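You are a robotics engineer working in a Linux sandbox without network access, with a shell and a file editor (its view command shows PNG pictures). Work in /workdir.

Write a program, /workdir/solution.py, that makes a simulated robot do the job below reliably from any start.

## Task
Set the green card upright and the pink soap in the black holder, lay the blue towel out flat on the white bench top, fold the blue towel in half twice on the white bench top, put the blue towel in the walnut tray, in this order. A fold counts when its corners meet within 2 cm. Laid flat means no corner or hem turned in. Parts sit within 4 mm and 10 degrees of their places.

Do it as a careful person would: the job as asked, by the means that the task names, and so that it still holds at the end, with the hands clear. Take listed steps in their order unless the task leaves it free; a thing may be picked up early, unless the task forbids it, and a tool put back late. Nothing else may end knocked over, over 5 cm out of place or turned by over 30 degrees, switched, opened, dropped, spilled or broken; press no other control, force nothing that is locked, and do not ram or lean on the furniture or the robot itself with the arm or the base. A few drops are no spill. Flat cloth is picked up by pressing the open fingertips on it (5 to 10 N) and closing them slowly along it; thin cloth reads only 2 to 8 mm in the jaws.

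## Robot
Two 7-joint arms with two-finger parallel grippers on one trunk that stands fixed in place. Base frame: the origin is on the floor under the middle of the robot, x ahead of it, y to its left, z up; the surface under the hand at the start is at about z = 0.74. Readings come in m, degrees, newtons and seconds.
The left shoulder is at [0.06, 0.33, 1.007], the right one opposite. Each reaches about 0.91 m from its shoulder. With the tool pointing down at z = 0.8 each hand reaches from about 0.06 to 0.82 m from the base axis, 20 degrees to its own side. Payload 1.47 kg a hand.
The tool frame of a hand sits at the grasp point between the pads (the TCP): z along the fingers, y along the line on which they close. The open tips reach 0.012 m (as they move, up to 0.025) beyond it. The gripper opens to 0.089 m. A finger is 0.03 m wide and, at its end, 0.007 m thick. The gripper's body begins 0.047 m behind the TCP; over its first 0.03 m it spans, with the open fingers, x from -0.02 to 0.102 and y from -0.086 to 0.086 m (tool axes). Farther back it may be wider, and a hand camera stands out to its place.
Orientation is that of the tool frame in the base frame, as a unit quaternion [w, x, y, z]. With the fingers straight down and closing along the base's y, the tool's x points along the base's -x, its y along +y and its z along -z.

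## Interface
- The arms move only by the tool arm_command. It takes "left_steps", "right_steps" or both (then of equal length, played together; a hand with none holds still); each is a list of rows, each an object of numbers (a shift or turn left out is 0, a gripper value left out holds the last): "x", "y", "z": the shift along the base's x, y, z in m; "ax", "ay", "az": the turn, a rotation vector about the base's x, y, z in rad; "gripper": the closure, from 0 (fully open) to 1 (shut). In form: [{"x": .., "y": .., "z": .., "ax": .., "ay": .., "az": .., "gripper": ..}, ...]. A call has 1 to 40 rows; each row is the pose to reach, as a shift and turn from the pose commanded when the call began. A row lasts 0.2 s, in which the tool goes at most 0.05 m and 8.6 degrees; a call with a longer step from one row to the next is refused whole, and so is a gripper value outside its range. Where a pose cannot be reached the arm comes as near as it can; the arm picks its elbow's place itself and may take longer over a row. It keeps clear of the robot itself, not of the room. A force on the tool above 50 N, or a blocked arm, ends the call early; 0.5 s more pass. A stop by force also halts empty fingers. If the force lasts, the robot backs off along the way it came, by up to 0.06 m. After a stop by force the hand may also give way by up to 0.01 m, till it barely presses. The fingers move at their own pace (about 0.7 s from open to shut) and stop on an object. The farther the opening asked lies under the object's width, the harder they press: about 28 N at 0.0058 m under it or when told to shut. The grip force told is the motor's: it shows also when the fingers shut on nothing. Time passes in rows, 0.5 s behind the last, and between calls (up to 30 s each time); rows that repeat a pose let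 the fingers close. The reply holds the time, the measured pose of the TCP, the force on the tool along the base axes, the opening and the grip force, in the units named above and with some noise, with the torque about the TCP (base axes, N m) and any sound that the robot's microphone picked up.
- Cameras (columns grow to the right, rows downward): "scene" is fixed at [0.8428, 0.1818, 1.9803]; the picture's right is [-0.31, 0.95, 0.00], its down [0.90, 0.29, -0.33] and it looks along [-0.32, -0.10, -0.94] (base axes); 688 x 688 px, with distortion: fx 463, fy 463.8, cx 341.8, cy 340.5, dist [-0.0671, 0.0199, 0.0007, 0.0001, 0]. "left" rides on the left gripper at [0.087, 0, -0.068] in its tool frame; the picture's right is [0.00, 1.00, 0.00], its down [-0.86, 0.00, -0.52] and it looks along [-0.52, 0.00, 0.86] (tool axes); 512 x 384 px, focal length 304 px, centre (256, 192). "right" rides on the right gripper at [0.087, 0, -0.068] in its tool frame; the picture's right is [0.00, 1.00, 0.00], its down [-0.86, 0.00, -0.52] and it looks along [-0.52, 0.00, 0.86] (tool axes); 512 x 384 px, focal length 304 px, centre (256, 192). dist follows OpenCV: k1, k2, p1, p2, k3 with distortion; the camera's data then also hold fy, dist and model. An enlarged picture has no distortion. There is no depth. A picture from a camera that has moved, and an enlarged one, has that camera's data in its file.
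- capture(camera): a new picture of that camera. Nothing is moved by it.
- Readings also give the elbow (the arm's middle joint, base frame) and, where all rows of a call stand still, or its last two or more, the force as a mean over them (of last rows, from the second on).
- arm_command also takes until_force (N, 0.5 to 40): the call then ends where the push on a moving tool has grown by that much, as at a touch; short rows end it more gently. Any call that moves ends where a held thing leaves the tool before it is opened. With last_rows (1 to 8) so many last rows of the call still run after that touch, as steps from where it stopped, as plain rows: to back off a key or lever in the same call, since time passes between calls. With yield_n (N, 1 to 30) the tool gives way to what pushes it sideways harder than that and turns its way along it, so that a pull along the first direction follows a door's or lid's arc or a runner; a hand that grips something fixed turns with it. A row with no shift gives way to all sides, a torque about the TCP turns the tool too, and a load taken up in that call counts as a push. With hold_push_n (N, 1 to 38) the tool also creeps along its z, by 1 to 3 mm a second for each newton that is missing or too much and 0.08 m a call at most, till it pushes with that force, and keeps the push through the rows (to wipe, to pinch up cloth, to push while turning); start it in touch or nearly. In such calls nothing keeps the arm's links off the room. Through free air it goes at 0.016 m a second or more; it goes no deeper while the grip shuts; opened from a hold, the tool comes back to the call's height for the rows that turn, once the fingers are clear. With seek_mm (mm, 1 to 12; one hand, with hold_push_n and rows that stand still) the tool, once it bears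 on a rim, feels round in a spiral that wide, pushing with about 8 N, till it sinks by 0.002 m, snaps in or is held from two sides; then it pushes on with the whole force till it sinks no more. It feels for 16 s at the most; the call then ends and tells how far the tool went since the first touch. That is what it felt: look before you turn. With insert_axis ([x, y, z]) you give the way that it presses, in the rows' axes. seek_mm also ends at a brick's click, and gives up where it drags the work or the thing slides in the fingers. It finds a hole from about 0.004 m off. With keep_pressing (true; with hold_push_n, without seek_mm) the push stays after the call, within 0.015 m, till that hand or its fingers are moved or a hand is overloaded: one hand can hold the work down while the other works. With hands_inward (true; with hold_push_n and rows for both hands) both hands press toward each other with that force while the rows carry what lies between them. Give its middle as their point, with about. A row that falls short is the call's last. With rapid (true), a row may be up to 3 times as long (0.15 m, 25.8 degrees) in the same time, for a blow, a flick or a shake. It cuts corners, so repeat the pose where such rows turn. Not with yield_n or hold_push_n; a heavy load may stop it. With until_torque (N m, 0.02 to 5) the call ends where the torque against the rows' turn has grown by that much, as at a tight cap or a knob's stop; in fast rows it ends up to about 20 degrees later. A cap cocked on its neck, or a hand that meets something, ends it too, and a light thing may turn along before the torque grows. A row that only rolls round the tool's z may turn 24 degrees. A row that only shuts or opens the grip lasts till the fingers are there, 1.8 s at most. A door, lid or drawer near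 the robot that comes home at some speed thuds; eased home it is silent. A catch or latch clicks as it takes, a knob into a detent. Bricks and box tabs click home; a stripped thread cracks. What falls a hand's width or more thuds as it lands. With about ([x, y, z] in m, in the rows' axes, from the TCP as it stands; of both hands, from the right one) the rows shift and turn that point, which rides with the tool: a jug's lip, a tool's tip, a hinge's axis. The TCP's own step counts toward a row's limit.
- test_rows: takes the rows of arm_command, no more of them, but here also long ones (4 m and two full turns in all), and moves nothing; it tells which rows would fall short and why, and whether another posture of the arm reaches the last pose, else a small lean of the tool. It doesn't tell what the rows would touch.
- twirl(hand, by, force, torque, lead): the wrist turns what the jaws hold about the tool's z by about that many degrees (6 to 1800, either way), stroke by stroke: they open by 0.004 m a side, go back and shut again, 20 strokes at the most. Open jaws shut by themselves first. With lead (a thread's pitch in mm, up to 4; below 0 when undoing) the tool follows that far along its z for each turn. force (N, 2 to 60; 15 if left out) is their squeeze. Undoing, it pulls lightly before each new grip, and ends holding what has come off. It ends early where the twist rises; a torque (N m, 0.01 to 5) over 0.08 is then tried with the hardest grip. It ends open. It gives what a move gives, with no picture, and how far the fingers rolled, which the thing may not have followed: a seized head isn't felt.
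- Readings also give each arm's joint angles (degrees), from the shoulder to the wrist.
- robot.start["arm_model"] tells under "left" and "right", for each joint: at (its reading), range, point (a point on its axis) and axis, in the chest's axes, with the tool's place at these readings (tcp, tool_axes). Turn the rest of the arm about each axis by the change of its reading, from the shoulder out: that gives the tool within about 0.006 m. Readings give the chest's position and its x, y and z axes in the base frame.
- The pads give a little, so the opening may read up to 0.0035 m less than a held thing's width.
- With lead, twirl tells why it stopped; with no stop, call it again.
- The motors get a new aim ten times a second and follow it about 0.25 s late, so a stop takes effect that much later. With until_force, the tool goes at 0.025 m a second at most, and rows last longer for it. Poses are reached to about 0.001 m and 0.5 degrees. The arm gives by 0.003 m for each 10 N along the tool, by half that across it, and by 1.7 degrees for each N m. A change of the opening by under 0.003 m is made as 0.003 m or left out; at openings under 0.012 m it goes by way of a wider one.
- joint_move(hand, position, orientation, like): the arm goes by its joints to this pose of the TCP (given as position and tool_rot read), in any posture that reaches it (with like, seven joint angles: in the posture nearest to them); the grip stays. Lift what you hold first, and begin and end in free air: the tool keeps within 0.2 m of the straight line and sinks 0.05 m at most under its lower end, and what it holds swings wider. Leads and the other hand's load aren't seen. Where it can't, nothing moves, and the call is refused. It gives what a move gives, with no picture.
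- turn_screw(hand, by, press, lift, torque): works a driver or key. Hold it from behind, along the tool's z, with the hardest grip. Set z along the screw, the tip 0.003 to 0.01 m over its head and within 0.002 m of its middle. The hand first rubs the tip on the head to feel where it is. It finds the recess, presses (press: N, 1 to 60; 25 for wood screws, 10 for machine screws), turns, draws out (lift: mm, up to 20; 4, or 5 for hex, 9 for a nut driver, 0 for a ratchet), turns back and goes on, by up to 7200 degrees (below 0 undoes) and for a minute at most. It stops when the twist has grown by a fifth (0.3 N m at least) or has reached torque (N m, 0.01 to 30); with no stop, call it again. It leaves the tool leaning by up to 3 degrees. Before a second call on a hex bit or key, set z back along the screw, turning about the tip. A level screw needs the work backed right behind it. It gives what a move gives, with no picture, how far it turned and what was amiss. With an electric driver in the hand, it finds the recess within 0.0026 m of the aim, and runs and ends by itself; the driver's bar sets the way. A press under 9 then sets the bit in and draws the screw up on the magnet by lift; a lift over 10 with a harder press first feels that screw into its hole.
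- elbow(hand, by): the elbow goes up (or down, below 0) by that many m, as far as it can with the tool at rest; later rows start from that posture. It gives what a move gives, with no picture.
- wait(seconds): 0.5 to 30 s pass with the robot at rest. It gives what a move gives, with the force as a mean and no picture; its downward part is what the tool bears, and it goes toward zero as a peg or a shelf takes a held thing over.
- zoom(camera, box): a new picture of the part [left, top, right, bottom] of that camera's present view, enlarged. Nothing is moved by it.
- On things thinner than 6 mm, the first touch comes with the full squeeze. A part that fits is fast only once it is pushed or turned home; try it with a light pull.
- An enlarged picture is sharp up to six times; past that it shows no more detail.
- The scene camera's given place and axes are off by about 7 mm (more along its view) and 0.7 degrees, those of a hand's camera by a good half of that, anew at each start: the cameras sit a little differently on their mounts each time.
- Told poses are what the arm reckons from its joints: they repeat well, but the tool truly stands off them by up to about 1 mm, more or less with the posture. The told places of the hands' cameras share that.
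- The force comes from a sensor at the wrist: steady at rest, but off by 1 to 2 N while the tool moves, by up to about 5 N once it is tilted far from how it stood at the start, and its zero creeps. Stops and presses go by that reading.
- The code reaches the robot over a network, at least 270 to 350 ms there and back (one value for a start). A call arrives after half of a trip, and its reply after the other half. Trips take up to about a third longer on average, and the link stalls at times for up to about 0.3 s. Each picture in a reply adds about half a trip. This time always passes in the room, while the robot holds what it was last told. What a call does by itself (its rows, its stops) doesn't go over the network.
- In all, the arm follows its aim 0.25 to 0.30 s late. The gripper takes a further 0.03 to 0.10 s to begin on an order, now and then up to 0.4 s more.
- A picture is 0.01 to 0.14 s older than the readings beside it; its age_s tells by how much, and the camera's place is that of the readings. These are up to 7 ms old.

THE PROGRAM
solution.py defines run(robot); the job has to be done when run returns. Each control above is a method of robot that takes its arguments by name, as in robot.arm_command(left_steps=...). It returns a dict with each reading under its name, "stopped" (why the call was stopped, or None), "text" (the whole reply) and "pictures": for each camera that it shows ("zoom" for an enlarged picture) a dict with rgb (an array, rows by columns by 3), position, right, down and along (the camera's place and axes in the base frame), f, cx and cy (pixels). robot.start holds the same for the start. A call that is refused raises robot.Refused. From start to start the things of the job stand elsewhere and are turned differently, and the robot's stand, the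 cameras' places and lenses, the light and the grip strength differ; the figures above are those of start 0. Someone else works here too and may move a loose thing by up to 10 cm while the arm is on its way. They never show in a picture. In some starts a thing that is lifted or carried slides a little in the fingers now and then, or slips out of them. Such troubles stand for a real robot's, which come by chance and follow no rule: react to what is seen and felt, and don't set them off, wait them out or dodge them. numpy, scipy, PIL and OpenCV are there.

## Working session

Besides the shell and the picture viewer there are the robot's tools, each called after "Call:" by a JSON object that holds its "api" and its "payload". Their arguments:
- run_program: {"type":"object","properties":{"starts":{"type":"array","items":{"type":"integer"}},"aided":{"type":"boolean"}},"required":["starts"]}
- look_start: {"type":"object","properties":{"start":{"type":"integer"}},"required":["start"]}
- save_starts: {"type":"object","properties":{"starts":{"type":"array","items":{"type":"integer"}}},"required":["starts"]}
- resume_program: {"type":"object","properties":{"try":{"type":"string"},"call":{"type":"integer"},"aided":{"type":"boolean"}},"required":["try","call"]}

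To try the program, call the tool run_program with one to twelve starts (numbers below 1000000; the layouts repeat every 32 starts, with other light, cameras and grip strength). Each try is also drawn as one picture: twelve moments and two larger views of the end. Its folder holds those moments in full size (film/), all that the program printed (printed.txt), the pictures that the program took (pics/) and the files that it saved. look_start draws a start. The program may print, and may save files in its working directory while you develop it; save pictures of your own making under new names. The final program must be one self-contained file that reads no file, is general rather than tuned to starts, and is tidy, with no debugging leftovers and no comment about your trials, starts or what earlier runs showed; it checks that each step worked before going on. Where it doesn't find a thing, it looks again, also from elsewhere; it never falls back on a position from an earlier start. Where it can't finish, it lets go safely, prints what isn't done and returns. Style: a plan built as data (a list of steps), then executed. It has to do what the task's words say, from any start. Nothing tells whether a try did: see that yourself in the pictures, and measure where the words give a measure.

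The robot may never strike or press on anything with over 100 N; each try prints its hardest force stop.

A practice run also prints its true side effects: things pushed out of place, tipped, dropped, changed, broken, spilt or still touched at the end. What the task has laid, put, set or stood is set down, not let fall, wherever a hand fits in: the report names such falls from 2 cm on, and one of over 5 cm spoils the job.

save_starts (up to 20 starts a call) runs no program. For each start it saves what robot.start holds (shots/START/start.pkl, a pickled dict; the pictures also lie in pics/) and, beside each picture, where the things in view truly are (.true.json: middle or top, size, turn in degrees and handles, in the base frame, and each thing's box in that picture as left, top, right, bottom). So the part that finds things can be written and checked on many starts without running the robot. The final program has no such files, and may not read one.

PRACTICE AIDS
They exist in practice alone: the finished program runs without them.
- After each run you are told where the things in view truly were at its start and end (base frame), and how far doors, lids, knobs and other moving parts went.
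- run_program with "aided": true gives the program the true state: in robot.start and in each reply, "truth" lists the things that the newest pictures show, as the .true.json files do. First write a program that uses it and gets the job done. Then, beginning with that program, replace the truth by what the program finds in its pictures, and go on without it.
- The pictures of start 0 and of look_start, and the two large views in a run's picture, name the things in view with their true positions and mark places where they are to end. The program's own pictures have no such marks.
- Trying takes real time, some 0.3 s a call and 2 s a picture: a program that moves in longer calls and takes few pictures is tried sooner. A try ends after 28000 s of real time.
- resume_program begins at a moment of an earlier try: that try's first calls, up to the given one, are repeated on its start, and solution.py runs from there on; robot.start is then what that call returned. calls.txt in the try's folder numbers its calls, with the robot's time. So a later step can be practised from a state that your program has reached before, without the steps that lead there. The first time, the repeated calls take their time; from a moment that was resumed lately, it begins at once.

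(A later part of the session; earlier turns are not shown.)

```bash
cd /workdir; cat src/f_station.py src/e_outline.py; sed -n 214,260p dev.py
```

```text
# ---------------------------------------------------------------- the workplace

class Station:
    """The robot at the bench, with what it knows of the things there."""

    LEVELS = {HOLDER: TOP, CARD: TOP + 0.008, SOAP: TOP, TRAY: TOP}

    def __init__(self, robot):
        self.rig = Rig(robot)
        self.eyes = Eyes(self.rig, robot.start["pictures"])
        self.bench = Bench(self.eyes.whole["scene"])
        self.things, self.held, self.pinching, self.gauged = {}, {}, {}, set()
        self.last_view = self.sighted = None
        self.clutter = self.heap = np.zeros((0, 2))

    def rest(self, hand, back=0.0):
        """A pose that leaves the view free and keeps off the walls."""
        side = 1 if hand == "left" else -1
        y = float(np.clip(0.52 * side, self.bench.low[1] - 0.1, self.bench.high[1] - 0.02))
        position = np.array([0.30 - back if abs(y) > 0.48 else 0.34 - back / 2, y, 1.0 + back])
        busy = hand in self.held or hand in self.pinching
        return Pose(position, self.rig.chain[hand].azimuth(position), opening=None if busy else 0.04)

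    def park(self, hands=HANDS, back=0.0):
        goals = {h: self.rest(h, back) for h in hands if self.rig.miss(h, self.rest(h, back)) > 0.4}
        if goals:
            self.rig.move({h: self.rig.route(h, goal, TOP + 0.14)[::2] for h, goal in goals.items()})
        for hand, goal in goals.items():
            if self.rig.miss(hand, goal) > 0.4 or abs(self.rig.joints(hand)[2]) > 25 and goal.opening:
                self.rig.unwind(hand, goal)

    def prepare(self):
        """Parks the arms, looks the bench over and gauges the hand cameras."""
        for hand in HANDS:
            self.rig.unwind(hand, self.rest(hand))
        view = self.eyes.look("scene")
        self.bench = Bench(view)
        self.eyes.balance("scene", view, self.level_points(self.bench.low, self.bench.high))
        self.survey()
        for hand in sorted(set(HANDS) - self.gauged):
            self.gauge(hand)

    def ready(self):
        return len(self.gauged) == len(HANDS)

    @staticmethod
    def level_points(low, high, count=30):
        return np.array([(x, y, TOP) for x, y in product(*np.linspace(low, high, count).T)])

    def survey(self):
        """Finds the things, the towel and whatever else stands on the bench, with the scene camera."""
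        self.park()
        found, clutter, heap = {}, [], []
        for start in (0.0, 0.58):
            low = self.bench.low + [0.0, start]
            view = self.eyes.look("scene", self.level_points(low, low + [0.62, 0.81], 2))
            for shape in set(self.LEVELS) - {load for load, _ in self.held.values()}:
                frame = shape.find(view, self.level(shape), self.bench)
                if frame and (shape not in found or view.inside(view.project(shape.corners(frame))).all()):
                    found[shape] = frame
            grid = Grid(low, low + [0.69, 0.81], 0.006)
            cloth = grid.from_above(view, TOP + 0.01, blueness(view))[0] > 0.5
            cloth = ndimage.binary_opening(cloth, iterations=3)
            odd = np.maximum(darkness(view), np.hypot(view.red, view.blue) / 0.3).astype(np.float32)
            odd = (grid.from_above(view, TOP + 0.02, odd)[0] > 0.5) & ~ndimage.binary_dilation(cloth, iterations=3)
            clutter.append(grid.places(ndimage.binary_opening(ndimage.binary_closing(odd))))
            heap.append(grid.places(cloth))
        log('  survey', {s.name[-4:]: (f.origin[:2] * 1000).round().astype(int).tolist() for s, f in found.items()})  # DEV
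        self.things.update(found)
        self.clutter, self.heap = np.vstack(clutter), np.vstack(heap)
        if self.sighted and HOLDER in found:
            self.align(found[HOLDER], self.sighted)
        self.sighted = None
        self.clutter = self.clutter[self.bench.margin(self.clutter) > 0.03]
        for shape in set(self.things) - {CARD}:
            local = self.things[shape].inward(np.insert(self.clutter, 2, TOP, axis=1))[:, :2]
            self.clutter = self.clutter[np.any(np.abs(local) > shape.size[:2] / 2 + 0.022, axis=1)]

    def align(self, seen, measured):
        """Shifts the scene camera, and all that it told, so that it agrees with a hand camera."""
        shift = at_height(measured.origin - seen.origin, 0.0)
        if np.linalg.norm(self.eyes.offset["scene"] + shift) < 0.05:
            self.eyes.offset["scene"] = self.eyes.offset["scene"] + shift
            self.things = {shape: Frame(frame.origin + shift, frame.axes) for shape, frame in self.things.items()}
            self.bench.low, self.clutter, self.heap = (xy + shift[:2] for xy in (self.bench.low, self.clutter, self.heap))

    def obstacles(self, but=()):
        """Points on everything hard that stands on the bench."""
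        points = [shape.points(frame) for shape, frame in self.things.items() if shape not in but]
        return np.vstack(points + [np.insert(self.clutter, 2, TOP + z, axis=1) for z in (0.02, 0.07)])

    def free_spots(self, hand, room, but=()):
        """Places in easy reach with that much bare bench around them, the nearest to the hand first."""
        spots = self.level_points(self.bench.low, self.bench.high, 60)[:, :2]
        taken = np.vstack([self.obstacles(but)[:, :2], self.heap])
        space = np.minimum(KDTree(taken).query(spots)[0], self.bench.margin(spots))
        if TRAY in self.things:
            space[np.linalg.norm(spots - self.things[TRAY].origin[:2], axis=1) < 0.15] = 0.0
        reach = np.linalg.norm(spots - self.rig.chain[hand].shoulder[:2], axis=1)
        cost = 20 * np.maximum(room - space, 0) + 20 * np.maximum(np.abs(reach - 0.48) - 0.21, 0)
        return spots[np.argsort(cost + np.linalg.norm(spots - self.rig.position(hand)[:2], axis=1))]

    def gauge(self, hand):
        for attempt, spot in enumerate(self.free_spots(hand, 0.11)[:120:30]):
            heading = self.rig.chain[hand].azimuth(spot) + 40 * attempt
            pose = Pose(at_height(spot + 0.02 * direction(heading), TOP + 0.035), heading, opening=MAX_OPENING)
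            self.rig.travel({hand: self.rig.leaning(hand, pose)})
            view = self.eyes.look(hand)
            if self.eyes.gauge(hand, view):
                self.eyes.balance(hand, view, self.level_points(spot - 0.05, spot + 0.05))
                self.gauged.add(hand)
                return self.park([hand])
        raise Trouble(f"the {hand} camera does not see its fingertips")

    def level(self, shape):
        """The height on which a thing stands."""
        seats = {CARD: Holder.SLOT, SOAP: Holder.RECESS}
        if shape in seats and shape in self.things and HOLDER in self.things:
            if np.all(np.abs(self.things[HOLDER].inward(self.things[shape].origin)[:2]) < HOLDER.size[:2] / 2):
                return TOP + seats[shape][2]
        return self.LEVELS[shape]

    def sight(self, hand, shape):
        """Looks for a thing with a hand's camera, first closely and then widely."""
        last = self.things.get(shape)
        for part in [shape.corners(last, 0.03), None] if last else [None]:
            view = self.last_view = self.eyes.look(hand, part)
            if hand in self.held:
                load, grip = self.held[hand]
                view.hide(load.corners(self.rig.tool(hand) @ grip, 0.002))
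            frame = shape.find(view, self.level(shape), self.bench, last)
            if frame:
                return frame
        return None

    def search(self, shape):
        """Looks for a thing again: with the arms further back, then from above with each hand."""
        others = dict(self.things)
        others.pop(shape, None)
        for back in (0.0, 0.1):
            self.park(back=back)
            for low in self.level_points(self.bench.low, self.bench.low + [0.2, 0.9], 2)[:, :2].tolist() + [None]:
                part = None if low is None else self.level_points(low, np.add(low, 0.5), 2)
                frame = shape.find(self.eyes.look("scene", part), self.LEVELS[shape], self.bench)
                if frame:
                    self.things = {**others, shape: frame}
                    return
        self.things = others
        for y in np.linspace(self.bench.high[1] - 0.25, self.bench.low[1] + 0.25, 5):
            hand = "left" if y > 0 else "right"
            self.park([other(hand)])
            pose = Pose((self.bench.low[0] + 0.1, y, 1.05), 180.0 if y > 0 else -180.0)
            pose = pose.but(heading=self.rig.chain[hand].azimuth(pose.position) + 160 * np.sign(y))
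            self.rig.move({hand: self.rig.route(hand, self.rig.leaning(hand, pose), 1.0)})
            frame = self.sight(hand, shape)
            if frame:
                self.things[shape] = frame
                return
        raise Trouble(f"the {shape.name} is not to be seen")

    def look_again(self, shape):
        """Follows a thing that may have been moved."""
        last = self.where(shape)
        view = self.eyes.look("scene", shape.corners(last, 0.11))
        self.things[shape] = shape.find(view, self.level(shape), self.bench, last) or last
        log('  again', shape.name, ((self.things[shape].origin - last.origin) * 1000).round(), self.things[shape] is last)  # DEV

    def where(self, shape):
        if shape not in self.things:
            self.search(shape)
        return self.things[shape]

    def home_in(self, hand, shape, hover):
        """Hovers over a thing till the hand's camera finds it where it was expected."""
        for _ in range(6):
            expected = self.where(shape)
            self.park([other(hand)])
            self.rig.travel({hand: hover(expected)}, TOP + 0.15)
            frame = self.sight(hand, shape)
            if not frame:
                del self.things[shape]
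                continue
            if not self.eyes.offset["scene"].any():
                self.align(expected, frame)
            self.things[shape] = frame
            self.sighted = frame if shape is HOLDER else None
            swing = abs(wrap(frame.yaw - expected.yaw, shape.period))
            if np.linalg.norm(frame.origin - expected.origin) < 0.008 and swing < 4:
                return frame
        raise Trouble(f"the {shape.name} does not stay in view")


# ---------------------------------------------------------------- the towel's silhouette

LENGTH, WIDTH = 0.44, 0.295


class Corner:
    """A corner of a silhouette, with the straight edges that leave it."""

    def __init__(self, tip, edges, lengths=(0.1, 0.1), blunt=0.0):
        self.tip, self.edges = np.array(tip, float), np.array(edges, float)
        self.lengths, self.blunt, self.covered = np.array(lengths), blunt, 0.0
        self.inward = unit(self.edges.sum(0))
        self.angle = math.degrees(math.acos(np.clip(self.edges[0] @ self.edges[1], -1.0, 1.0)))

    def moved(self, shift):
        return Corner(self.tip + shift, self.edges)

    @property
    def doubt(self):
        """Near 0 for a free corner of the cloth itself; above 2 for what is more likely made by a fold."""
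        return (((self.angle - 90) / 11) ** 2 + (max(self.blunt - 0.002, 0) / 0.002) ** 2
                + np.sum(np.maximum(0.045 - self.lengths, 0) / 0.012) + self.covered)


class Outline:
    """The silhouette of the blue cloth, seen from above."""

    STEP = 0.002

    def __init__(self, view, centre, half, z=TOP + 0.005):
        self.grid = grid = Grid(np.asarray(centre)[:2] - half, np.asarray(centre)[:2] + half, max(0.001, half / 280))
        blue, seen = grid.from_above(view, z, blueness(view))
        self.seen = seen & (grid.from_above(view, z, view.clear)[0] > 0)
        self.light = np.log(grid.from_above(view, z, view.colour[..., 2])[0] + 1.0)
        labels, count = ndimage.label(ndimage.binary_opening((cv2.GaussianBlur(blue, (0, 0), 0.7) > 0.5) & seen))
        sizes = np.bincount(labels.ravel(), minlength=2)[1:]
        self.mask = ndimage.binary_fill_holes(labels == np.argmax(sizes) + 1)
        self.area = self.mask.sum() * grid.cell ** 2
        self.points = grid.places(self.mask)[::7]
        self.border = self.trace() if self.area > 4e-4 else np.zeros((0, 2))

    def trace(self):
        contour = max(cv2.findContours(self.mask.astype(np.uint8), cv2.RETR_EXTERNAL, cv2.CHAIN_APPROX_NONE)[0], key=len)
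        line = self.grid.place(contour[::1 if cv2.contourArea(contour, True) > 0 else -1, 0])
        line = ndimage.gaussian_filter1d(line, 1.0, axis=0, mode="wrap")
        run = np.r_[0.0, np.cumsum(np.linalg.norm(np.diff(line, axis=0), axis=1))]
        return np.column_stack([np.interp(np.arange(0.0, run[-1], self.STEP), run, part) for part in line.T])

    @cached_property
    def known(self):
        """Which points of the border are the cloth's edge, and not that of something in front."""
        clear = ndimage.binary_erosion(self.seen, iterations=4).astype(np.float32)
        return self.grid.read(clear, self.border, order=0) > 0.5

    def edge(self, index, sense):
        """The straight stretch of border that leaves a point: a point on it, its direction and its length."""
        order = (index + sense * np.arange(2, min(250, len(self.border) // 2))) % len(self.border)
        points, count = self.border[order], 5
        while count < len(points) and self.known[order[count]]:
            chord = points[count] - points[0]
            if np.abs((points[:count] - points[0]) @ across(unit(chord))).max() > 0.0008 + 0.03 * np.linalg.norm(chord):
                break
            count += 1
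        near = points[:min(max(count - 2, 4), 22)]
        way = np.linalg.svd(near - near.mean(0))[2][0]
        return near.mean(0), way * np.sign(way @ (near[-1] - near[0])), (count + 1) * self.STEP

    def sheet(self, yaw):
        """The silhouette's four extreme corners, near left, near right, far right and far left as seen along `yaw`."""
        way = direction(yaw + wrap(cv2.minAreaRect(self.border.astype(np.float32))[2] - yaw, 90))
        tips = [self.border[np.argmax(self.border @ (x * way + y * across(way)))] for x, y in ((-1, 1), (-1, -1), (1, -1), (1, 1))]
        return [Corner(tip, (unit(tips[i - 3] - tip), unit(tips[i - 1] - tip))) for i, tip in enumerate(tips)]

    def steepness(self, blur):
        """By what share the brightness changes in a millimetre; it is high where one layer ends on another."""
        return ndimage.gaussian_gradient_magnitude(self.light, blur / self.grid.cell) * 0.001 / self.grid.cell

    def layers(self, inward):
        """At the open corner of a pile: the tip of the top layer, and the tips that stand out furthest."""
        reach = round(0.055 / self.grid.cell)
        cells = np.dstack(np.mgrid[-reach:reach + 1, -reach:reach + 1][::-1])
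        depth = np.linalg.norm(cells, axis=2)
        wedge = ((cells @ inward >= 0.8 * depth) & (depth <= reach)).astype(np.float32)
        steep = self.steepness(0.0008)
        labels = ndimage.label(~self.mask | (steep > max(0.035, 4 * np.median(steep[self.mask]))), np.ones((3, 3)))[0]
        rough = ((labels > 0) & (np.bincount(labels.ravel())[labels] > 12)).astype(np.float32)
        smooth = self.grid.places(self.mask & (cv2.filter2D(rough, -1, wedge, borderType=cv2.BORDER_CONSTANT) < 3.5))
        if not len(smooth):
            raise Trouble("the top layer of the towel is not smooth")
        outer = [self.border[np.argmin(self.border @ direction(angle_of(inward) + swing))] for swing in (-25, 0, 25)]
        return smooth[np.argmin(smooth @ inward)], np.array(outer)

    @cached_property
    def corners(self):
        """The outward corners, the likeliest to be the cloth's own first."""
        if len(self.border) < 40:
            return []
        before, after = self.border - np.roll(self.border, 5, 0), np.roll(self.border, -5, 0) - self.border
        bend = np.degrees(np.arctan2(before[:, 0] * after[:, 1] - before[:, 1] * after[:, 0], np.sum(before * after, 1)))
        inner = ndimage.binary_erosion(self.mask, iterations=round(0.006 / self.grid.cell))
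        places, steep = self.grid.places(inner), self.steepness(0.0015)[inner]
        found = []
        for index in np.flatnonzero((bend > 40) & (bend == ndimage.maximum_filter1d(bend, 11, mode="wrap"))):
            if not self.known[(index + np.arange(-5, 6)) % len(bend)].all():
                continue
            (a, first, reach), (b, second, other_reach) = self.edge(index, 1), self.edge(index, -1)
            if abs(first @ second) > 0.87:
                continue
            tip = a + first * np.linalg.solve(np.column_stack([first, -second]), b - a)[0]
            corner = Corner(tip, (first, second), (reach, other_reach), np.linalg.norm(self.border - tip, axis=1).min())
            near = np.linalg.norm(places - tip, axis=1) < 0.048
            corner.covered = min(3.0, 30 * np.mean(steep[near] > 0.03)) if near.any() else 3.0
            found.append(corner)
        return sorted(found, key=lambda corner: corner.doubt)
    except Stop: pass
def dev_dump(F,tag,view,**k):
    d={a:getattr(view,a) for a in ('rgb','position','axes','focal','centre','dist','size','clear','cast')}
    pickle.dump(dict(view=d,truth=truth(F.rig,'blue towel'),yaw=F.cloth.yaw,**k),open(f'd_{F.rig.n:03d}_{tag}.pkl','wb'))
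def dev_after(F,bases):
    if not truth(F.rig,'blue towel'): return
    for h,b in bases.items():
        if h==max(HANDS,key=lambda h:F.rig.position(h)[0]): dev_dump(F,h,F.eyes.look(h,F.station.level_points(b.tip-0.07,b.tip+0.07,2)),base=b.tip,edges=b.edges)
def dev_measure(F,tips):
    t=truth(F.rig,'blue towel')
    if not t: return
    if t['lies_open']>0.7: return log('  TRUE open',t['lies_open'],'top',t['top_z'])
    dev_fold(F,'TRUE')
def dev_end(st,c,left):
    log(f'[{st.rig.state["clock"]:.0f} rt{time.time()-T0:.0f}] END',[s.words for s in left])
def lay(rig,tag,order=None):
    t=truth(rig,'blue towel'); C=np.array(t['own_corners']); o=np.array(order if order is not None else np.argsort(C[:,2]))
    log(f'[{rig.state["clock"]:.0f} rt{time.time()-T0:.0f}]',tag,'base',(C[o[0],:2]*1000).round(1).tolist(),'rel',((C[o]-C[o[0]])[1:,:2]*1000).round().astype(int).tolist(),'z',((C[o,2]-TOP)*1000).round().astype(int).tolist(),'SPREAD %.1f'%(spread(C)*1000),'top',t['top_z'])
    return C[o]
class Stop(BaseException): pass
def dev_over(F,bases):
    rig=F.rig
    if not truth(rig,'blue towel'): return
    rig.call('capture',camera=max(HANDS,key=lambda h:rig.position(h)[0]))
    C=np.array(truth(rig,'blue towel')['own_corners']); R=rot2(F.cloth.yaw); o=np.argsort(C[:,2]); far=max(HANDS,key=lambda h:rig.position(h)[0])
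    if spread(C)<0.15:
        log('  OVER rel',((C[o]-C[o[0]])[1:,:2]@R*1000).round().astype(int).tolist(),'z',((C[o,2]-TOP)*1000).round().astype(int).tolist(),'hands',[((rig.position(h)-C[o[0]])[:2]@R*1000).round().astype(int).tolist() for h in (far,other(far))],'seen',((bases[far].tip-C[o[0],:2])@R*1000).round().tolist(),'base',(C[o[0],:2]*1000).round().tolist(),[rig.opening(h) for h in (far,other(far))])
def fold2_only(robot):
    st,_=station(robot); c=Cloth(st); dev_begin(st,c); F=Folder(c); F.second_fold(); lay(st.rig,'LANDED'); return F
def dev_film(F):
    if X.get('film'): F.rig.call('capture',camera=max(HANDS,key=lambda h:F.rig.position(h)[0]))
def dev_release(F,starts):
    rig=F.rig
    if not X.get('rel'): return
    P={h:rig.pose(h) for h in HANDS}; way=at_height(unit(sum(P[h].position-starts[h].position for h in HANDS)[:2]),0)
    rig.play({h:[p.but(way*f+UP*u,opening=o) for f,u,o in X['rel']] for h,p in P.items()}); F.cloth.holding.clear(); rig.rise(HANDS,TOP+0.14)
def quick2(robot):
    st,_=station(robot); c=Cloth(st); dev_begin(st,c); F=Folder(c); F.second_fold(); lay(st.rig,'LANDED'); return F
def nudge(rig,h,C,d,F,op,tilt,inx=0.025,gap=0.004,n=4):
    # left finger's inner face `gap` beyond the top layer's edge
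    P=Pose(at_height(C[3,:2]+(-inx,gap-op/2),TOP+0.026),0,(0,-tilt),opening=op)
    rig.travel({h:P},TOP+0.06)
    rig.play({h:[P]*3+[P.but((0,d*s/2,0),opening=op-d*s) for s in np.linspace(0,1,n+1)[1:]]+[P.but((0,d/2,0))]},hold_push_n=F); show(rig,'nudged')
    rig.call('capture',camera=h); lay(rig,'held',[3,0,1,2])
    rig.rise([h],TOP+0.09,0.08); rig.call('capture',camera=h); return lay(rig,f'F{F} d{d} op{op} tilt{tilt}',[3,0,1,2])
def worm(rig,h,C,d,F,op,inx=0.025,inset=0.012,n=5):
    P=Pose(at_height(C[3,:2]+(-inx,-inset-op/2),TOP+0.018),0,opening=op)
```

```bash
cd /workdir; cat src/h_cloth.py
```

```text
# ---------------------------------------------------------------- handling cloth

SIDE = {"left": 1, "right": -1}


class Room:
    """The free part of the bench."""

    def __init__(self, station):
        self.bench = station.bench
        self.shoulders = {h: chain.shoulder[:2] for h, chain in station.rig.chain.items()}
        self.grid = grid = Grid(self.bench.low - 0.4, self.bench.high + 0.3, 0.004)
        cells = np.insert(grid.places(np.ones(grid.shape, bool)), 2, TOP, axis=1)
        clutter = KDTree(np.vstack([station.clutter, (9, 9)])).query(cells[:, :2], distance_upper_bound=0.02)[0] < 0.01
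        holder, tray = (np.all(np.abs(station.where(shape).inward(cells)[:, :2]) < shape.size[:2] / 2 + extra, axis=1)
                        for shape, extra in ((HOLDER, 0.006), (TRAY, 0.0)))
        self.space, self.headroom = self.distances(clutter | holder | tray), self.distances(clutter | holder)

    def distances(self, taken):
        taken = ndimage.binary_fill_holes(taken.reshape(self.grid.shape))
        return (ndimage.distance_transform_edt(~taken) - ndimage.distance_transform_edt(taken)) * self.grid.cell

    def apart(self, places):
        """How far the arms, seen from above, keep from each other with the hands at these places."""
        gaps = []
        for hand in HANDS:
            arm, point = places[hand] - self.shoulders[hand], places[other(hand)] - self.shoulders[hand]
            share = np.clip(np.sum(arm * point, 1) / np.sum(arm * arm, 1), 0.0, 1.0)
            crossed = (SIDE[hand] * (arm[:, 0] * point[:, 1] - arm[:, 1] * point[:, 0]) > 0) & (share < 1)
            gaps.append(np.linalg.norm(point - share[:, None] * arm, axis=1) * np.where(crossed, -1, 1))
        return np.min(gaps, axis=0)

    def site(self, length, widths, reaches, pairs=(), yaws=range(-45, 46, 5), overhang=0.0, bare=None):
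        """The best place for a patch of cloth with these widths along its length, after its cost.

        Each of `reaches` is a hand, a point of the patch and how far from the shoulder that may lie at most;
        each of `pairs` gives points at which the two hands have to be at once. The back end may overhang the bench.
        Where `bare` is given, only that point has to lie on the bare bench, and the rest may lie over the tray."""
        patch = np.array(list(product(np.linspace(-0.5, 0.5, 13), repeat=2)))
        patch *= np.column_stack([np.full(len(patch), length), np.interp(patch[:, 0], np.linspace(-0.5, 0.5, len(widths)), widths)])
        centres = self.bench.low + np.array(list(product(np.arange(0.08, 0.42, 0.01), np.arange(0.3, 1.05, 0.01))))
        centres = centres[self.grid.read(self.space, centres) > 0.4 * self.grid.read(self.space, centres).max()]
        options = []
        for yaw in yaws:
            axes = turn(UP * math.radians(yaw))[:2, :2]
            points = centres[:, None] + patch @ axes.T
            space = self.grid.read(self.space, points).min(1)
            margin = self.bench.margin(points[:, patch[:, 0] >= overhang - length / 2]).min(1)
            cost = 3 * np.maximum(0.06 - space, 0) + 0.002 * abs(wrap(yaw, 180)) + 4 * np.maximum(0.29 - points[..., 0].min(1), 0)
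            if bare is not None:
                space = np.minimum(self.grid.read(self.headroom, points).min(1) - 0.01,
                                   self.grid.read(self.space, centres + axes @ bare) - 0.06)
                margin = np.minimum(margin, self.bench.margin(centres + axes @ bare) - 0.05)
            cost += (100 * np.maximum(0.008 - space, 0) + 400 * np.maximum(-0.01 - space, 0)
                     + 100 * np.maximum(0.015 - margin, 0) + 3 * np.maximum(0.05 - margin, 0))
            for hand, point, limit in reaches:
                reach = np.linalg.norm(centres + axes @ point - self.shoulders[hand], axis=1)
                cost += 2 * np.maximum(reach - limit + 0.1, 0) + 25 * np.abs(reach - np.clip(reach, 0.29, limit))
            for pair in pairs:
                cost += 15 * np.maximum(0.2 - self.apart({h: centres + axes @ point for h, point in pair.items()}), 0)
            options.append((cost.min(), yaw, centres[cost.argmin()]))
        cost, yaw, centre = min(options, key=lambda option: option[0])
        return cost, Frame.level(at_height(centre, TOP), yaw)


class Pinch:
    """Where and how cloth is taken. The fingers close across `hem`, which points from the grip along the held edge.

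    The hand shifts by `sweep` while they close, so that one finger can stand still."""

    def __init__(self, place, hem, opening=0.05, force=8.0, tilt=(0.0, 0.0), height=0.008, sweep=(0.0, 0.0)):
        self.place, self.hem, self.tilt, self.sweep = (np.array(v, float) for v in (place, hem, tilt, sweep))
        self.opening, self.force, self.height = opening, force, height

    @classmethod
    def at(cls, corner, along):
        """Across the one of a corner's hems that runs nearest to `along`."""
        hem, side = sorted(corner.edges, key=lambda edge: -edge @ along)
        return cls(corner.tip + 0.019 * hem + 0.021 * side, hem)


class Cloth:
    """Sees, pinches, carries and lays the towel."""

    def __init__(self, station):
        self.station, self.rig, self.eyes = station, station.rig, station.eyes
        self.holding = station.pinching
        self.centre, self.yaw = None, 0.0

    def park(self, but=(), back=0.0):
        self.station.park([h for h in HANDS if h not in self.holding and h not in but], back)

    def look(self, z=TOP + 0.005):
        """The towel's silhouette in the scene camera, with the free hands out of the way."""
        self.park()
        for _ in range(3):
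            if self.centre is None:
                self.centre = self.find()
            view = self.eyes.look("scene", self.station.level_points(self.centre - 0.27, self.centre + 0.27, 2))
            outline = Outline(view, self.centre, 0.36, z)
            dev_outline(self, view, outline)  # DEV
            if outline.area < 0.008:
                self.centre = None
                continue
            self.centre = (outline.border.min(0) + outline.border.max(0)) / 2
            if view.inside(view.project(np.insert(outline.border, 2, TOP, axis=1)), 3).mean() > 0.97:
                break
        if self.centre is None:
            raise Trouble("the blue towel is not to be seen")
        self.station.heap = outline.points[::9]
        return outline

    def sheet(self, z):
        """The silhouette of the flat or folded towel, and its corners."""
        outline = self.look(z)
        corners = outline.sheet(self.yaw)
        self.yaw = angle_of(corners[2].tip + corners[3].tip - corners[0].tip - corners[1].tip)
        return outline, corners

    def find(self):
        bench = self.station.bench
        for back in (0.0, 0.1):
            self.park(back=back)
            outline = Outline(self.eyes.look("scene"), (bench.low + bench.high) / 2, 0.72)
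            if outline.area > 0.008:
                return outline.points.mean(0)
        raise Trouble("the blue towel is not to be seen")

    def pose_for(self, hand, pinch, facing):
        """The open fingertips just over the cloth, both equally high unless the pinch has a tilt."""
        pose = Pose(at_height(pinch.place, TOP + pinch.height), angle_of(pinch.hem) + facing, pinch.tilt, pinch.opening)
        pose = self.rig.leaning(hand, pose, pinch.hem)
        return pose.but(UP * 0.012 * abs(pose.axes[2, 0]), opening=pinch.opening)

    def passable(self, hand, pose):
        """The pose, leaning as the arm needs it and raised over what stands on the bench."""
        obstacles = self.station.obstacles()
        for lift in np.arange(0.0, 0.06, 0.004):
            raised = self.rig.leaning(hand, pose.but(UP * lift))
            if raised.clearance(obstacles, 0.05) > 0.008:
                break
        if lift: log('  raised', hand, lift)  # DEV
        return raised

    def effort(self, hand, pose):
        roll = abs(self.rig.roll(hand, pose))
        return (roll / 180 + 0.3 * max(roll - 160, 0) + 10 * (roll > 172) + (np.linalg.norm(pose.lean) / 14) ** 2
                + 2000 * self.rig.chain[hand].overreach(pose.position, pose.lean))

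    def approach(self, hand, pinch):
        """The better way round for the hand at a pinch, after its cost; above 10 it is not to be had."""
        options, obstacles = [], self.station.obstacles()
        for facing in (180, 0):
            pose = self.pose_for(hand, pinch, facing)
            cost = (self.effort(hand, pose) + (facing == 0) + 1500 * max(0.008 - pose.clearance(obstacles, pinch.opening), 0)
                    + 500 * max(0.022 - self.station.bench.margin(pinch.place), 0))
            options.append((cost + (self.hindrance({hand: pose}) if other(hand) in self.holding else 0.0), facing))
        return min(options)

    def hindrance(self, poses):
        """What it costs that the arms come close to each other at these poses, or over them."""
        return 250 * max(0.05 - min(self.rig.gap({h: pose.but(UP * z) for h, pose in poses.items()}) for z in (0.0, 0.11)), 0)

    def crowding(self, pinches):
        return self.hindrance({h: self.pose_for(h, pinch, self.approach(h, pinch)[1]) for h, pinch in pinches.items()})

    def close_look(self, hand, corner, z=TOP + 0.005, within=0.035):
        """A corner as the hand's camera shows it, or None where it is not near its expected place."""
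        view = self.eyes.look(hand, self.station.level_points(corner.tip - within - 0.04, corner.tip + within + 0.04, 2))
        outline = Outline(view, corner.tip, within + 0.065, z)
        near = [c for c in outline.corners if np.linalg.norm(c.tip - corner.tip) < within and c.inward @ corner.inward > 0.85]
        dev_corner(self, hand, view, outline, corner, near)  # DEV
        return near[0] if near else None

    def layers(self, camera, corner, z):
        """At a corner of the folded towel: the tip of the top layer, and the tips that stand out furthest."""
        middle = corner.tip + 0.025 * corner.inward
        view = self.eyes.look(camera, self.station.level_points(middle - 0.075, middle + 0.075, 2))
        top, outer = Outline(view, middle, 0.1, z).layers(corner.inward)
        dev_layers(self, camera, view, corner, z, top, outer)  # DEV
        return top, outer

    def hover(self, pinches, facings):
        self.park(but=pinches)
        self.rig.travel({h: self.pose_for(h, p, facings[h]).but(z=TOP + 0.1, opening=p.opening) for h, p in pinches.items()})

    def take_corners(self, corners, hems):
        """Hovers over corners, looks at them closely and pinches each across a hem. Returns them as last seen."""
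        pinches = {h: Pinch.at(corner, hems[h]) for h, corner in corners.items()}
        facings = {h: self.approach(h, pinch)[1] for h, pinch in pinches.items()}
        self.hover(pinches, facings)
        closer = {h: self.close_look(h, corner) for h, corner in corners.items()}
        if not all(closer.values()):
            raise Trouble("a corner of the towel is not where it was")
        self.pinch({h: Pinch.at(corner, hems[h]) for h, corner in closer.items()}, facings)
        return closer

    def pinch(self, pinches, facings, feel=False):
        """Lowers the open fingertips, presses them on the cloth and closes them slowly."""
        poses = {h: self.pose_for(h, pinch, facings[h]) for h, pinch in pinches.items()}
        above = {h: self.rig.leaning(h, pose.but(z=TOP + 0.06, opening=pose.opening)) for h, pose in poses.items()}
        self.rig.go({h: [above[h]] + [poses[h]] * (not feel) for h in poses}, 0.12)
        if feel:
            self.rig.move({h: [pose] for h, pose in poses.items()}, 0.025, until_force=3)
        shares = np.r_[np.zeros(4), np.linspace(0, 1, 10 if any(p.sweep.any() for p in pinches.values()) else 4)[1:]]
        rows = {h: [self.rig.pose(h).but(at_height(p.sweep * min(1.1 * share, 1), 0.0), opening=p.opening * (1 - share))
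                    for share in shares] for h, p in pinches.items()}
        self.holding.update(facings)
        self.rig.play(rows, hold_push_n=max(p.force for p in pinches.values()))
        show(self.rig, 'pinched lean %s' % [round(np.linalg.norm(p.lean)) for p in poses.values()])  # DEV
        self.check_grips()

    def walk(self, hand, pinch, facing, step):
        """Presses the open fingertips on the top layer and moves it by a step, first with one finger, then with the other."""
        pose, shares = self.pose_for(hand, pinch, facing), np.r_[np.zeros(3), np.linspace(0, 1, 11), 1.0]
        self.rig.go({hand: [pose]}, 0.12)
        self.rig.play({hand: [pose.but(at_height(step * share, 0.0), opening=pinch.opening - np.linalg.norm(step) * (1 - abs(1 - 2 * share)))
                              for share in shares]}, hold_push_n=pinch.force)
        self.rig.rise([hand], TOP + 0.1, 0.1)

    def empty_hands(self):
        return [h for h in self.holding if self.rig.opening(h) < 0.0018]

    def check_grips(self):
        if self.empty_hands():
            raise Trouble("the fingers hold no cloth")

    def let_go(self, hands, opening=0.05):
        rows = {h: [self.rig.pose(h).but(opening=opening)] * 2 for h in hands}
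        for hand in rows:
            self.holding.pop(hand, None)
        if rows:
            self.rig.play(rows)
            self.rig.rise(rows, TOP + 0.14)

    def put_down(self):
        """Lowers whatever cloth is held onto free bench and lets go of it."""
        self.let_go(self.empty_hands())
        try:
            if self.holding and (self.edge()[0][2] > TOP + 0.05 or self.station.bench.margin(self.edge()[0]) < 0.02):
                self.park()
                site = Room(self.station).site(0.34, [0.3], [(h, (0.1, SIDE[h] * 0.1), 0.7) for h in self.holding])[1]
                self.raise_grips()
                self.centre = site.origin[:2]
                self.carry(site, [(-0.05, 0.35), (0.1, 0.035)], 0.2 * (len(self.holding) - 1))
        finally:
            self.let_go(self.holding)

    def edge(self):
        """The middle, direction and span of what the hands hold."""
        places = [self.rig.position(h) for h in HANDS if h in self.holding]
        line = places[0] - places[-1]
        return np.mean(places, 0), wrap(angle_of(line) - 90), np.linalg.norm(line[:2])

    def path(self, stops, twist=0.0):
        """The holding hands' poses through these stops: each a middle, a direction and a span of the held edge."""
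        middle, yaw, span = self.edge()
        last, line = np.r_[middle, yaw if len(self.holding) == 2 else stops[0][1], span], []
        for index, (middle, yaw, span) in enumerate(stops):
            stop = np.r_[middle, yaw, span]
            count = math.ceil(max(np.linalg.norm((stop - last)[:3]) / 0.085, abs(stop[3] - last[3]) / 20, 1))
            line += [(last + share * (stop - last), (1 - share) * (index == 0)) for share in np.linspace(0, 1, count + 1)[1:]]
            last = stop
        paths = {}
        for hand, facing in self.holding.items():
            places = [stop[:3] + at_height(SIDE[hand] * stop[4] / 2 * across(direction(stop[3])), 0.0) for stop, _ in line]
            azimuths = np.array([self.rig.chain[hand].azimuth(place) for place in places])
            rolls = np.array([stop[3] for stop, _ in line]) - 90 * SIDE[hand] + facing + twist - azimuths
            rolls = np.unwrap(np.r_[self.rig.roll(hand, self.rig.pose(hand)), rolls], period=360)
            rolls = np.clip(rolls[1:] + (rolls[0] - rolls[1]) * np.array([lag for _, lag in line]), -160, 160)
            paths[hand] = [self.passable(hand, Pose(*pose)) for pose in zip(places, azimuths + rolls)]
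        return paths

    def carry(self, site, stops, span=0.0, twist=0.0):
        """Takes the held edge along a site's middle line, through stops given by their place along it and height."""
        self.rig.go(self.path([(site.outward((x, 0.0, z)), wrap(site.yaw, 180), span) for x, z in stops], twist), 0.22)
        self.check_grips()

    def raise_grips(self, z=TOP + 0.11):
        self.rig.go({h: [self.rig.leaning(h, self.rig.pose(h).but(z=max(z, self.rig.position(h)[2])))] for h in self.holding}, 0.15)
        self.rig.raise_elbows(self.holding)
        self.check_grips()

    def stretch(self, limit):
        """Draws the hands apart till the cloth is taut. Returns the span."""
        middle, yaw, _ = self.edge()
        stopped = self.rig.move(self.path([(middle, yaw, limit)]), 0.025, until_force=2)
        show(self.rig, f'stretched {self.edge()[2]:.3f}')  # DEV
        self.check_grips()
        return self.edge()[2] if stopped else limit
```

```bash
cd /workdir; cat src/i_flat.py
```

```text
# ---------------------------------------------------------------- laying the towel out

class Spreader:
    """Lays the towel out flat: it finds its way to the two corners of a short hem, lifts them and draws the rest out."""

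    SHORT, LONG = 0.31, 0.44   # the most that the grips on a short and on a long hem are apart

    def __init__(self, cloth):
        self.cloth, self.rig, self.station = cloth, cloth.rig, cloth.station
        self.twists = cycle((0, 70, -70, 180))
        self.doubts, self.failed = {}, []
        self.room = self.site = self.trails = self.kept = None

    def choose_site(self):
        self.room = Room(self.station)
        self.trails = {h: self.trail_site(h) for h in HANDS}
        reaches = [(h, (end * (LENGTH / 2 - 0.04), SIDE[h] * 0.13), limit) for h in HANDS for end, limit in ((1, 0.82), (-1, 0.72))]
        cost, self.site = self.room.site(LENGTH, [WIDTH], reaches)
        log('  flat site', round(cost, 2), self.site.origin[:2].round(2), round(self.site.yaw))  # DEV

    def trail_site(self, anchor):
        """Where one hand can draw the towel out behind it so that the other gets at its corners, after the cost."""
        free = other(anchor)
        reaches = [(anchor, (0.21, 0.0), 0.68), (anchor, (-0.25, 0.0), 0.8), (free, (0.2, 0.0), 0.76), (free, (0.02, 0.0), 0.72)]
        pairs = [{anchor: (-0.25, 0.0), free: point} for point in ((0.02, 0.06), (0.02, -0.06), (0.2, 0.0))]
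        return self.room.site(0.52, [0.1, 0.24, 0.24], reaches, pairs, range(-180, 180, 10), 0.09)

    def wide_site(self, anchor, span):
        """Where the hands can lay a long hem or a diagonal so that the free hand then gets at the next corner, after the cost."""
        widths, options = [0.24 if span > self.LONG else span + 0.04, span + 0.04], []
        for way in (-1, 1):
            ends = [{h: (x, SIDE[h] * way * span / 2) for h in HANDS} for x in (-0.19, 0.13)]
            corner = (-0.1, SIDE[anchor] * way * (widths[0] / 2 - 0.02))
            reaches = [(h, end[h], limit) for h in HANDS for end, limit in zip(ends, (0.85, 0.8))] + [(other(anchor), corner, 0.77)]
            yaws = np.arange(-60, 61, 10) + 90 * (1 - way)
            options.append(self.room.site(0.29, widths, reaches, ends + [{**ends[1], other(anchor): corner}], yaws, bare=corner))
        return min(options, key=lambda option: option[0])

    def cost(self, hand, corner, along):
        tried = sum(np.linalg.norm(place - corner.tip) < 0.012 for place in self.failed)
        return self.cloth.approach(hand, Pinch.at(corner, along))[0] + corner.doubt + 3 * tried

    def take(self, corners, hems):
        self.failed += [corner.tip for corner in corners.values()]
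        self.doubts.update({h: corner.doubt for h, corner in corners.items()})
        self.doubts.update({h: corner.doubt for h, corner in self.cloth.take_corners(corners, hems).items()})
        self.cloth.raise_grips()
        self.failed.clear()
        dev_held(self.cloth)  # DEV

    def take_pair(self, outline):
        """Takes two free corners, if there are such; best those that a whole short hem joins."""
        options = []
        for left, right in product([c for c in outline.corners if c.doubt < 2.5], repeat=2):
            span, along = np.linalg.norm(right.tip - left.tip), unit(right.tip - left.tip)
            if span > 0.19 and along[1] < 0.4:
                corners, hems = {"left": left, "right": right}, {"left": along, "right": -along}
                cost = (sum(self.cost(h, corners[h], hems[h]) + corners[h].doubt + 10 * (1 - (corners[h].edges @ hems[h]).max())
                            for h in HANDS) + 3 * (1 + along[1]) + 80 * max(0.28 - span, 0) + 4 * (span > self.SHORT)
                        + self.cloth.crowding({h: Pinch.at(corners[h], hems[h]) for h in HANDS}))
                options.append((cost, corners, hems))
        cost, corners, hems = min(options, key=lambda option: option[0], default=(99, None, None))
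        log('  pair', round(cost, 1), np.round([o[0] for o in options], 1))  # DEV
        if cost < 16:
            self.take(corners, hems)
        return cost < 16

    def take_first(self, outline):
        """Takes a free corner, if there is one."""
        options = [(self.cost(h, c, hem) + 2 * max(self.trails[h][0] - self.trails[other(h)][0], 0), h, c, hem)
                   for h in HANDS for c in outline.corners for hem in c.edges]
        cost, hand, corner, hem = min(options, key=lambda option: option[0], default=(99, None, None, None))
        if cost < 10:
            self.take({hand: corner}, {hand: hem})
        return cost < 10

    def take_second(self, outline, reach=1.0, limit=17):
        """Takes another corner with the free hand, best one that a short hem joins to the held one."""
        anchor, = self.cloth.holding
        hand, held, options = other(anchor), self.rig.position(anchor)[:2], []
        for corner in outline.corners:
            span = np.linalg.norm(held - corner.tip)
            for hem in corner.edges if 0.16 < span < reach and corner.doubt < 5 else []:
                joined = hem @ unit(held - corner.tip) > 0.85
                cost = corner.doubt + 2 * (not joined) + 4 * (span > self.SHORT) + 60 * max(0.225 - span, 0)
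                options.append((cost + self.cost(hand, corner, hem), corner, hem))
        cost, corner, hem = min(options, key=lambda option: option[0], default=(99, None, None))
        dev_trail(self.cloth, outline, 'second')  # DEV
        log('  second', round(cost, 1), np.round([o[0] for o in options], 1))  # DEV
        if cost < limit:
            self.take({hand: corner}, {hand: hem})
        return cost < limit

    def haul(self, outline):
        """Draws the heap to where both hands get at it, and so also changes its shape."""
        goal = self.room.site(0.34, [0.3], [(h, (0.1, 0.0), 0.68) for h in HANDS])[1].origin[:2]
        depth = ndimage.distance_transform_edt(outline.mask) * outline.grid.cell
        places = outline.grid.places((depth > 0.025) & (depth < 0.035))
        middle = outline.points.mean(0)
        way = goal - middle if np.linalg.norm(goal - middle) > 0.05 else direction(np.random.uniform(0, 360)) * 0.08
        pinches = [Pinch(places[np.argmax(places @ way)], direction(angle), 0.06) for angle in (0, 45, 90, 135)]
        _, facing, hand, pinch = min([(*self.cloth.approach(h, p), h, p) for h in HANDS for p in pinches], key=lambda o: o[0])
        self.cloth.hover({hand: pinch}, {hand: facing})
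        self.cloth.pinch({hand: pinch}, {hand: facing}, feel=True)
        pose = self.rig.pose(hand).but(lean=(0.0, 0.0))
        self.rig.go({hand: [self.rig.leaning(hand, pose.but(at_height(way * share, 0.0), z=TOP + z))
                            for share, z in ((0.1, 0.07), (0.9, 0.07), (1.0, 0.03))]}, 0.15)
        self.cloth.let_go([hand])

    def trail(self):
        """Lets the towel hang from one corner and draws it out over the bench."""
        anchor, = self.cloth.holding
        site = self.trails[anchor][1]
        self.cloth.park()
        self.cloth.raise_grips()
        self.cloth.carry(site, [(0.21, 0.55), (0.2, 0.5), (-0.2, 0.08), (-0.25, 0.04)], twist=next(self.twists) * -SIDE[anchor])
        self.cloth.centre = site.origin[:2]

    def hang(self):
        """Lifts the two held corners and finds out how far apart they are."""
        start = max(-0.29, 0.2 - self.site.origin[0])
        self.cloth.carry(self.site, [(-0.1, 0.3), (start, 0.46)], float(np.clip(self.cloth.edge()[2] - 0.02, 0.2, 0.36)))
        return self.cloth.stretch(0.5)

    def lay_wide(self, span):
        """Lays a long hem or a diagonal down, so that the other corners show, and keeps one end of it."""
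        sites = {h: self.wide_site(h, span) for h in HANDS}
        self.kept = min(HANDS, key=lambda h: sites[h][0] + self.doubts[h] + (h == self.kept))
        log('  wide', self.kept, {h: (round(c, 1), s.origin[:2].round(2).tolist(), round(s.yaw)) for h, (c, s) in sites.items()})  # DEV
        site, drop = sites[self.kept][1], 0.27 if span < self.LONG else 0.23
        stops = [(-0.17, 0.4), (-0.19, drop + 0.01), (-0.1, drop - 0.025), (-0.04, drop - 0.08), (0.09, 0.06), (0.13, 0.025)]
        self.cloth.carry(site, stops, span - 0.01)
        self.cloth.centre = site.origin[:2]
        self.cloth.let_go([other(self.kept)])

    def draw_out(self, span):
        """Draws the towel, held by a short hem, away from the robot onto the bench; its lower hem meets the top trailing."""
        start, end = self.site.inward(self.cloth.edge()[0])[0], LENGTH / 2 - 0.04
        stops = [(start + 0.01, 0.43), (start + 0.12, 0.395), (start + 0.2, 0.33), (end - 0.05, 0.06), (end, 0.02)]
        self.cloth.carry(self.site, stops, span - 0.006)
        self.cloth.let_go(HANDS)
        self.cloth.centre, self.cloth.yaw = self.site.origin[:2], wrap(self.site.yaw, 180)

    def advance(self):
        """One move towards a flat towel, by what the hands hold. Returns whether it ended with the towel drawn out."""
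        if not self.cloth.holding:
            outline = self.cloth.look()
            if not self.take_pair(outline) and not self.take_first(outline):
                self.haul(outline)
        elif len(self.cloth.holding) == 1:
            self.trail()
            self.take_second(self.cloth.look())
        else:
            span = self.hang()
            if span < 0.285:
                self.draw_out(span)
                return True
            self.lay_wide(span)
            outline = self.cloth.look()
            spare = sum(corner.doubt < 1 for corner in outline.corners) > 1
            if not self.take_second(outline, self.SHORT, 7 if spare else 14) and spare:
                self.cloth.let_go(list(self.cloth.holding))
        return False

    def lies_flat(self):
        outline, corners = self.cloth.sheet(TOP + 0.005)
        tips = np.array([corner.tip for corner in corners])
        spans = np.linalg.norm(tips[[0, 1, 2, 3, 0, 1]] - tips[[1, 2, 3, 0, 2, 3]], axis=1)
        full = np.array([WIDTH, LENGTH] * 2 + [math.hypot(WIDTH, LENGTH)] * 2)
        scale = np.clip(np.median(spans / full), 0.985, 1.015)
        filled = outline.area / cv2.contourArea(tips.astype(np.float32))
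        log('  flat?', ((spans / scale - full) * 1000).round(), round(scale, 3), round(filled, 3))  # DEV
        dev_measure(self, tips)  # DEV
        return np.all(np.abs(spans / scale - full) < 0.013) and 0.96 < filled < 1.04

    def spread(self):
        self.choose_site()
        for _ in range(12):
            try:
                if self.advance():
                    return
            except Trouble as trouble:
                show(self.rig, f'trouble {trouble}')  # DEV
                self.cloth.let_go(self.cloth.empty_hands())
        raise Trouble("no short hem of the towel could be taken")
```

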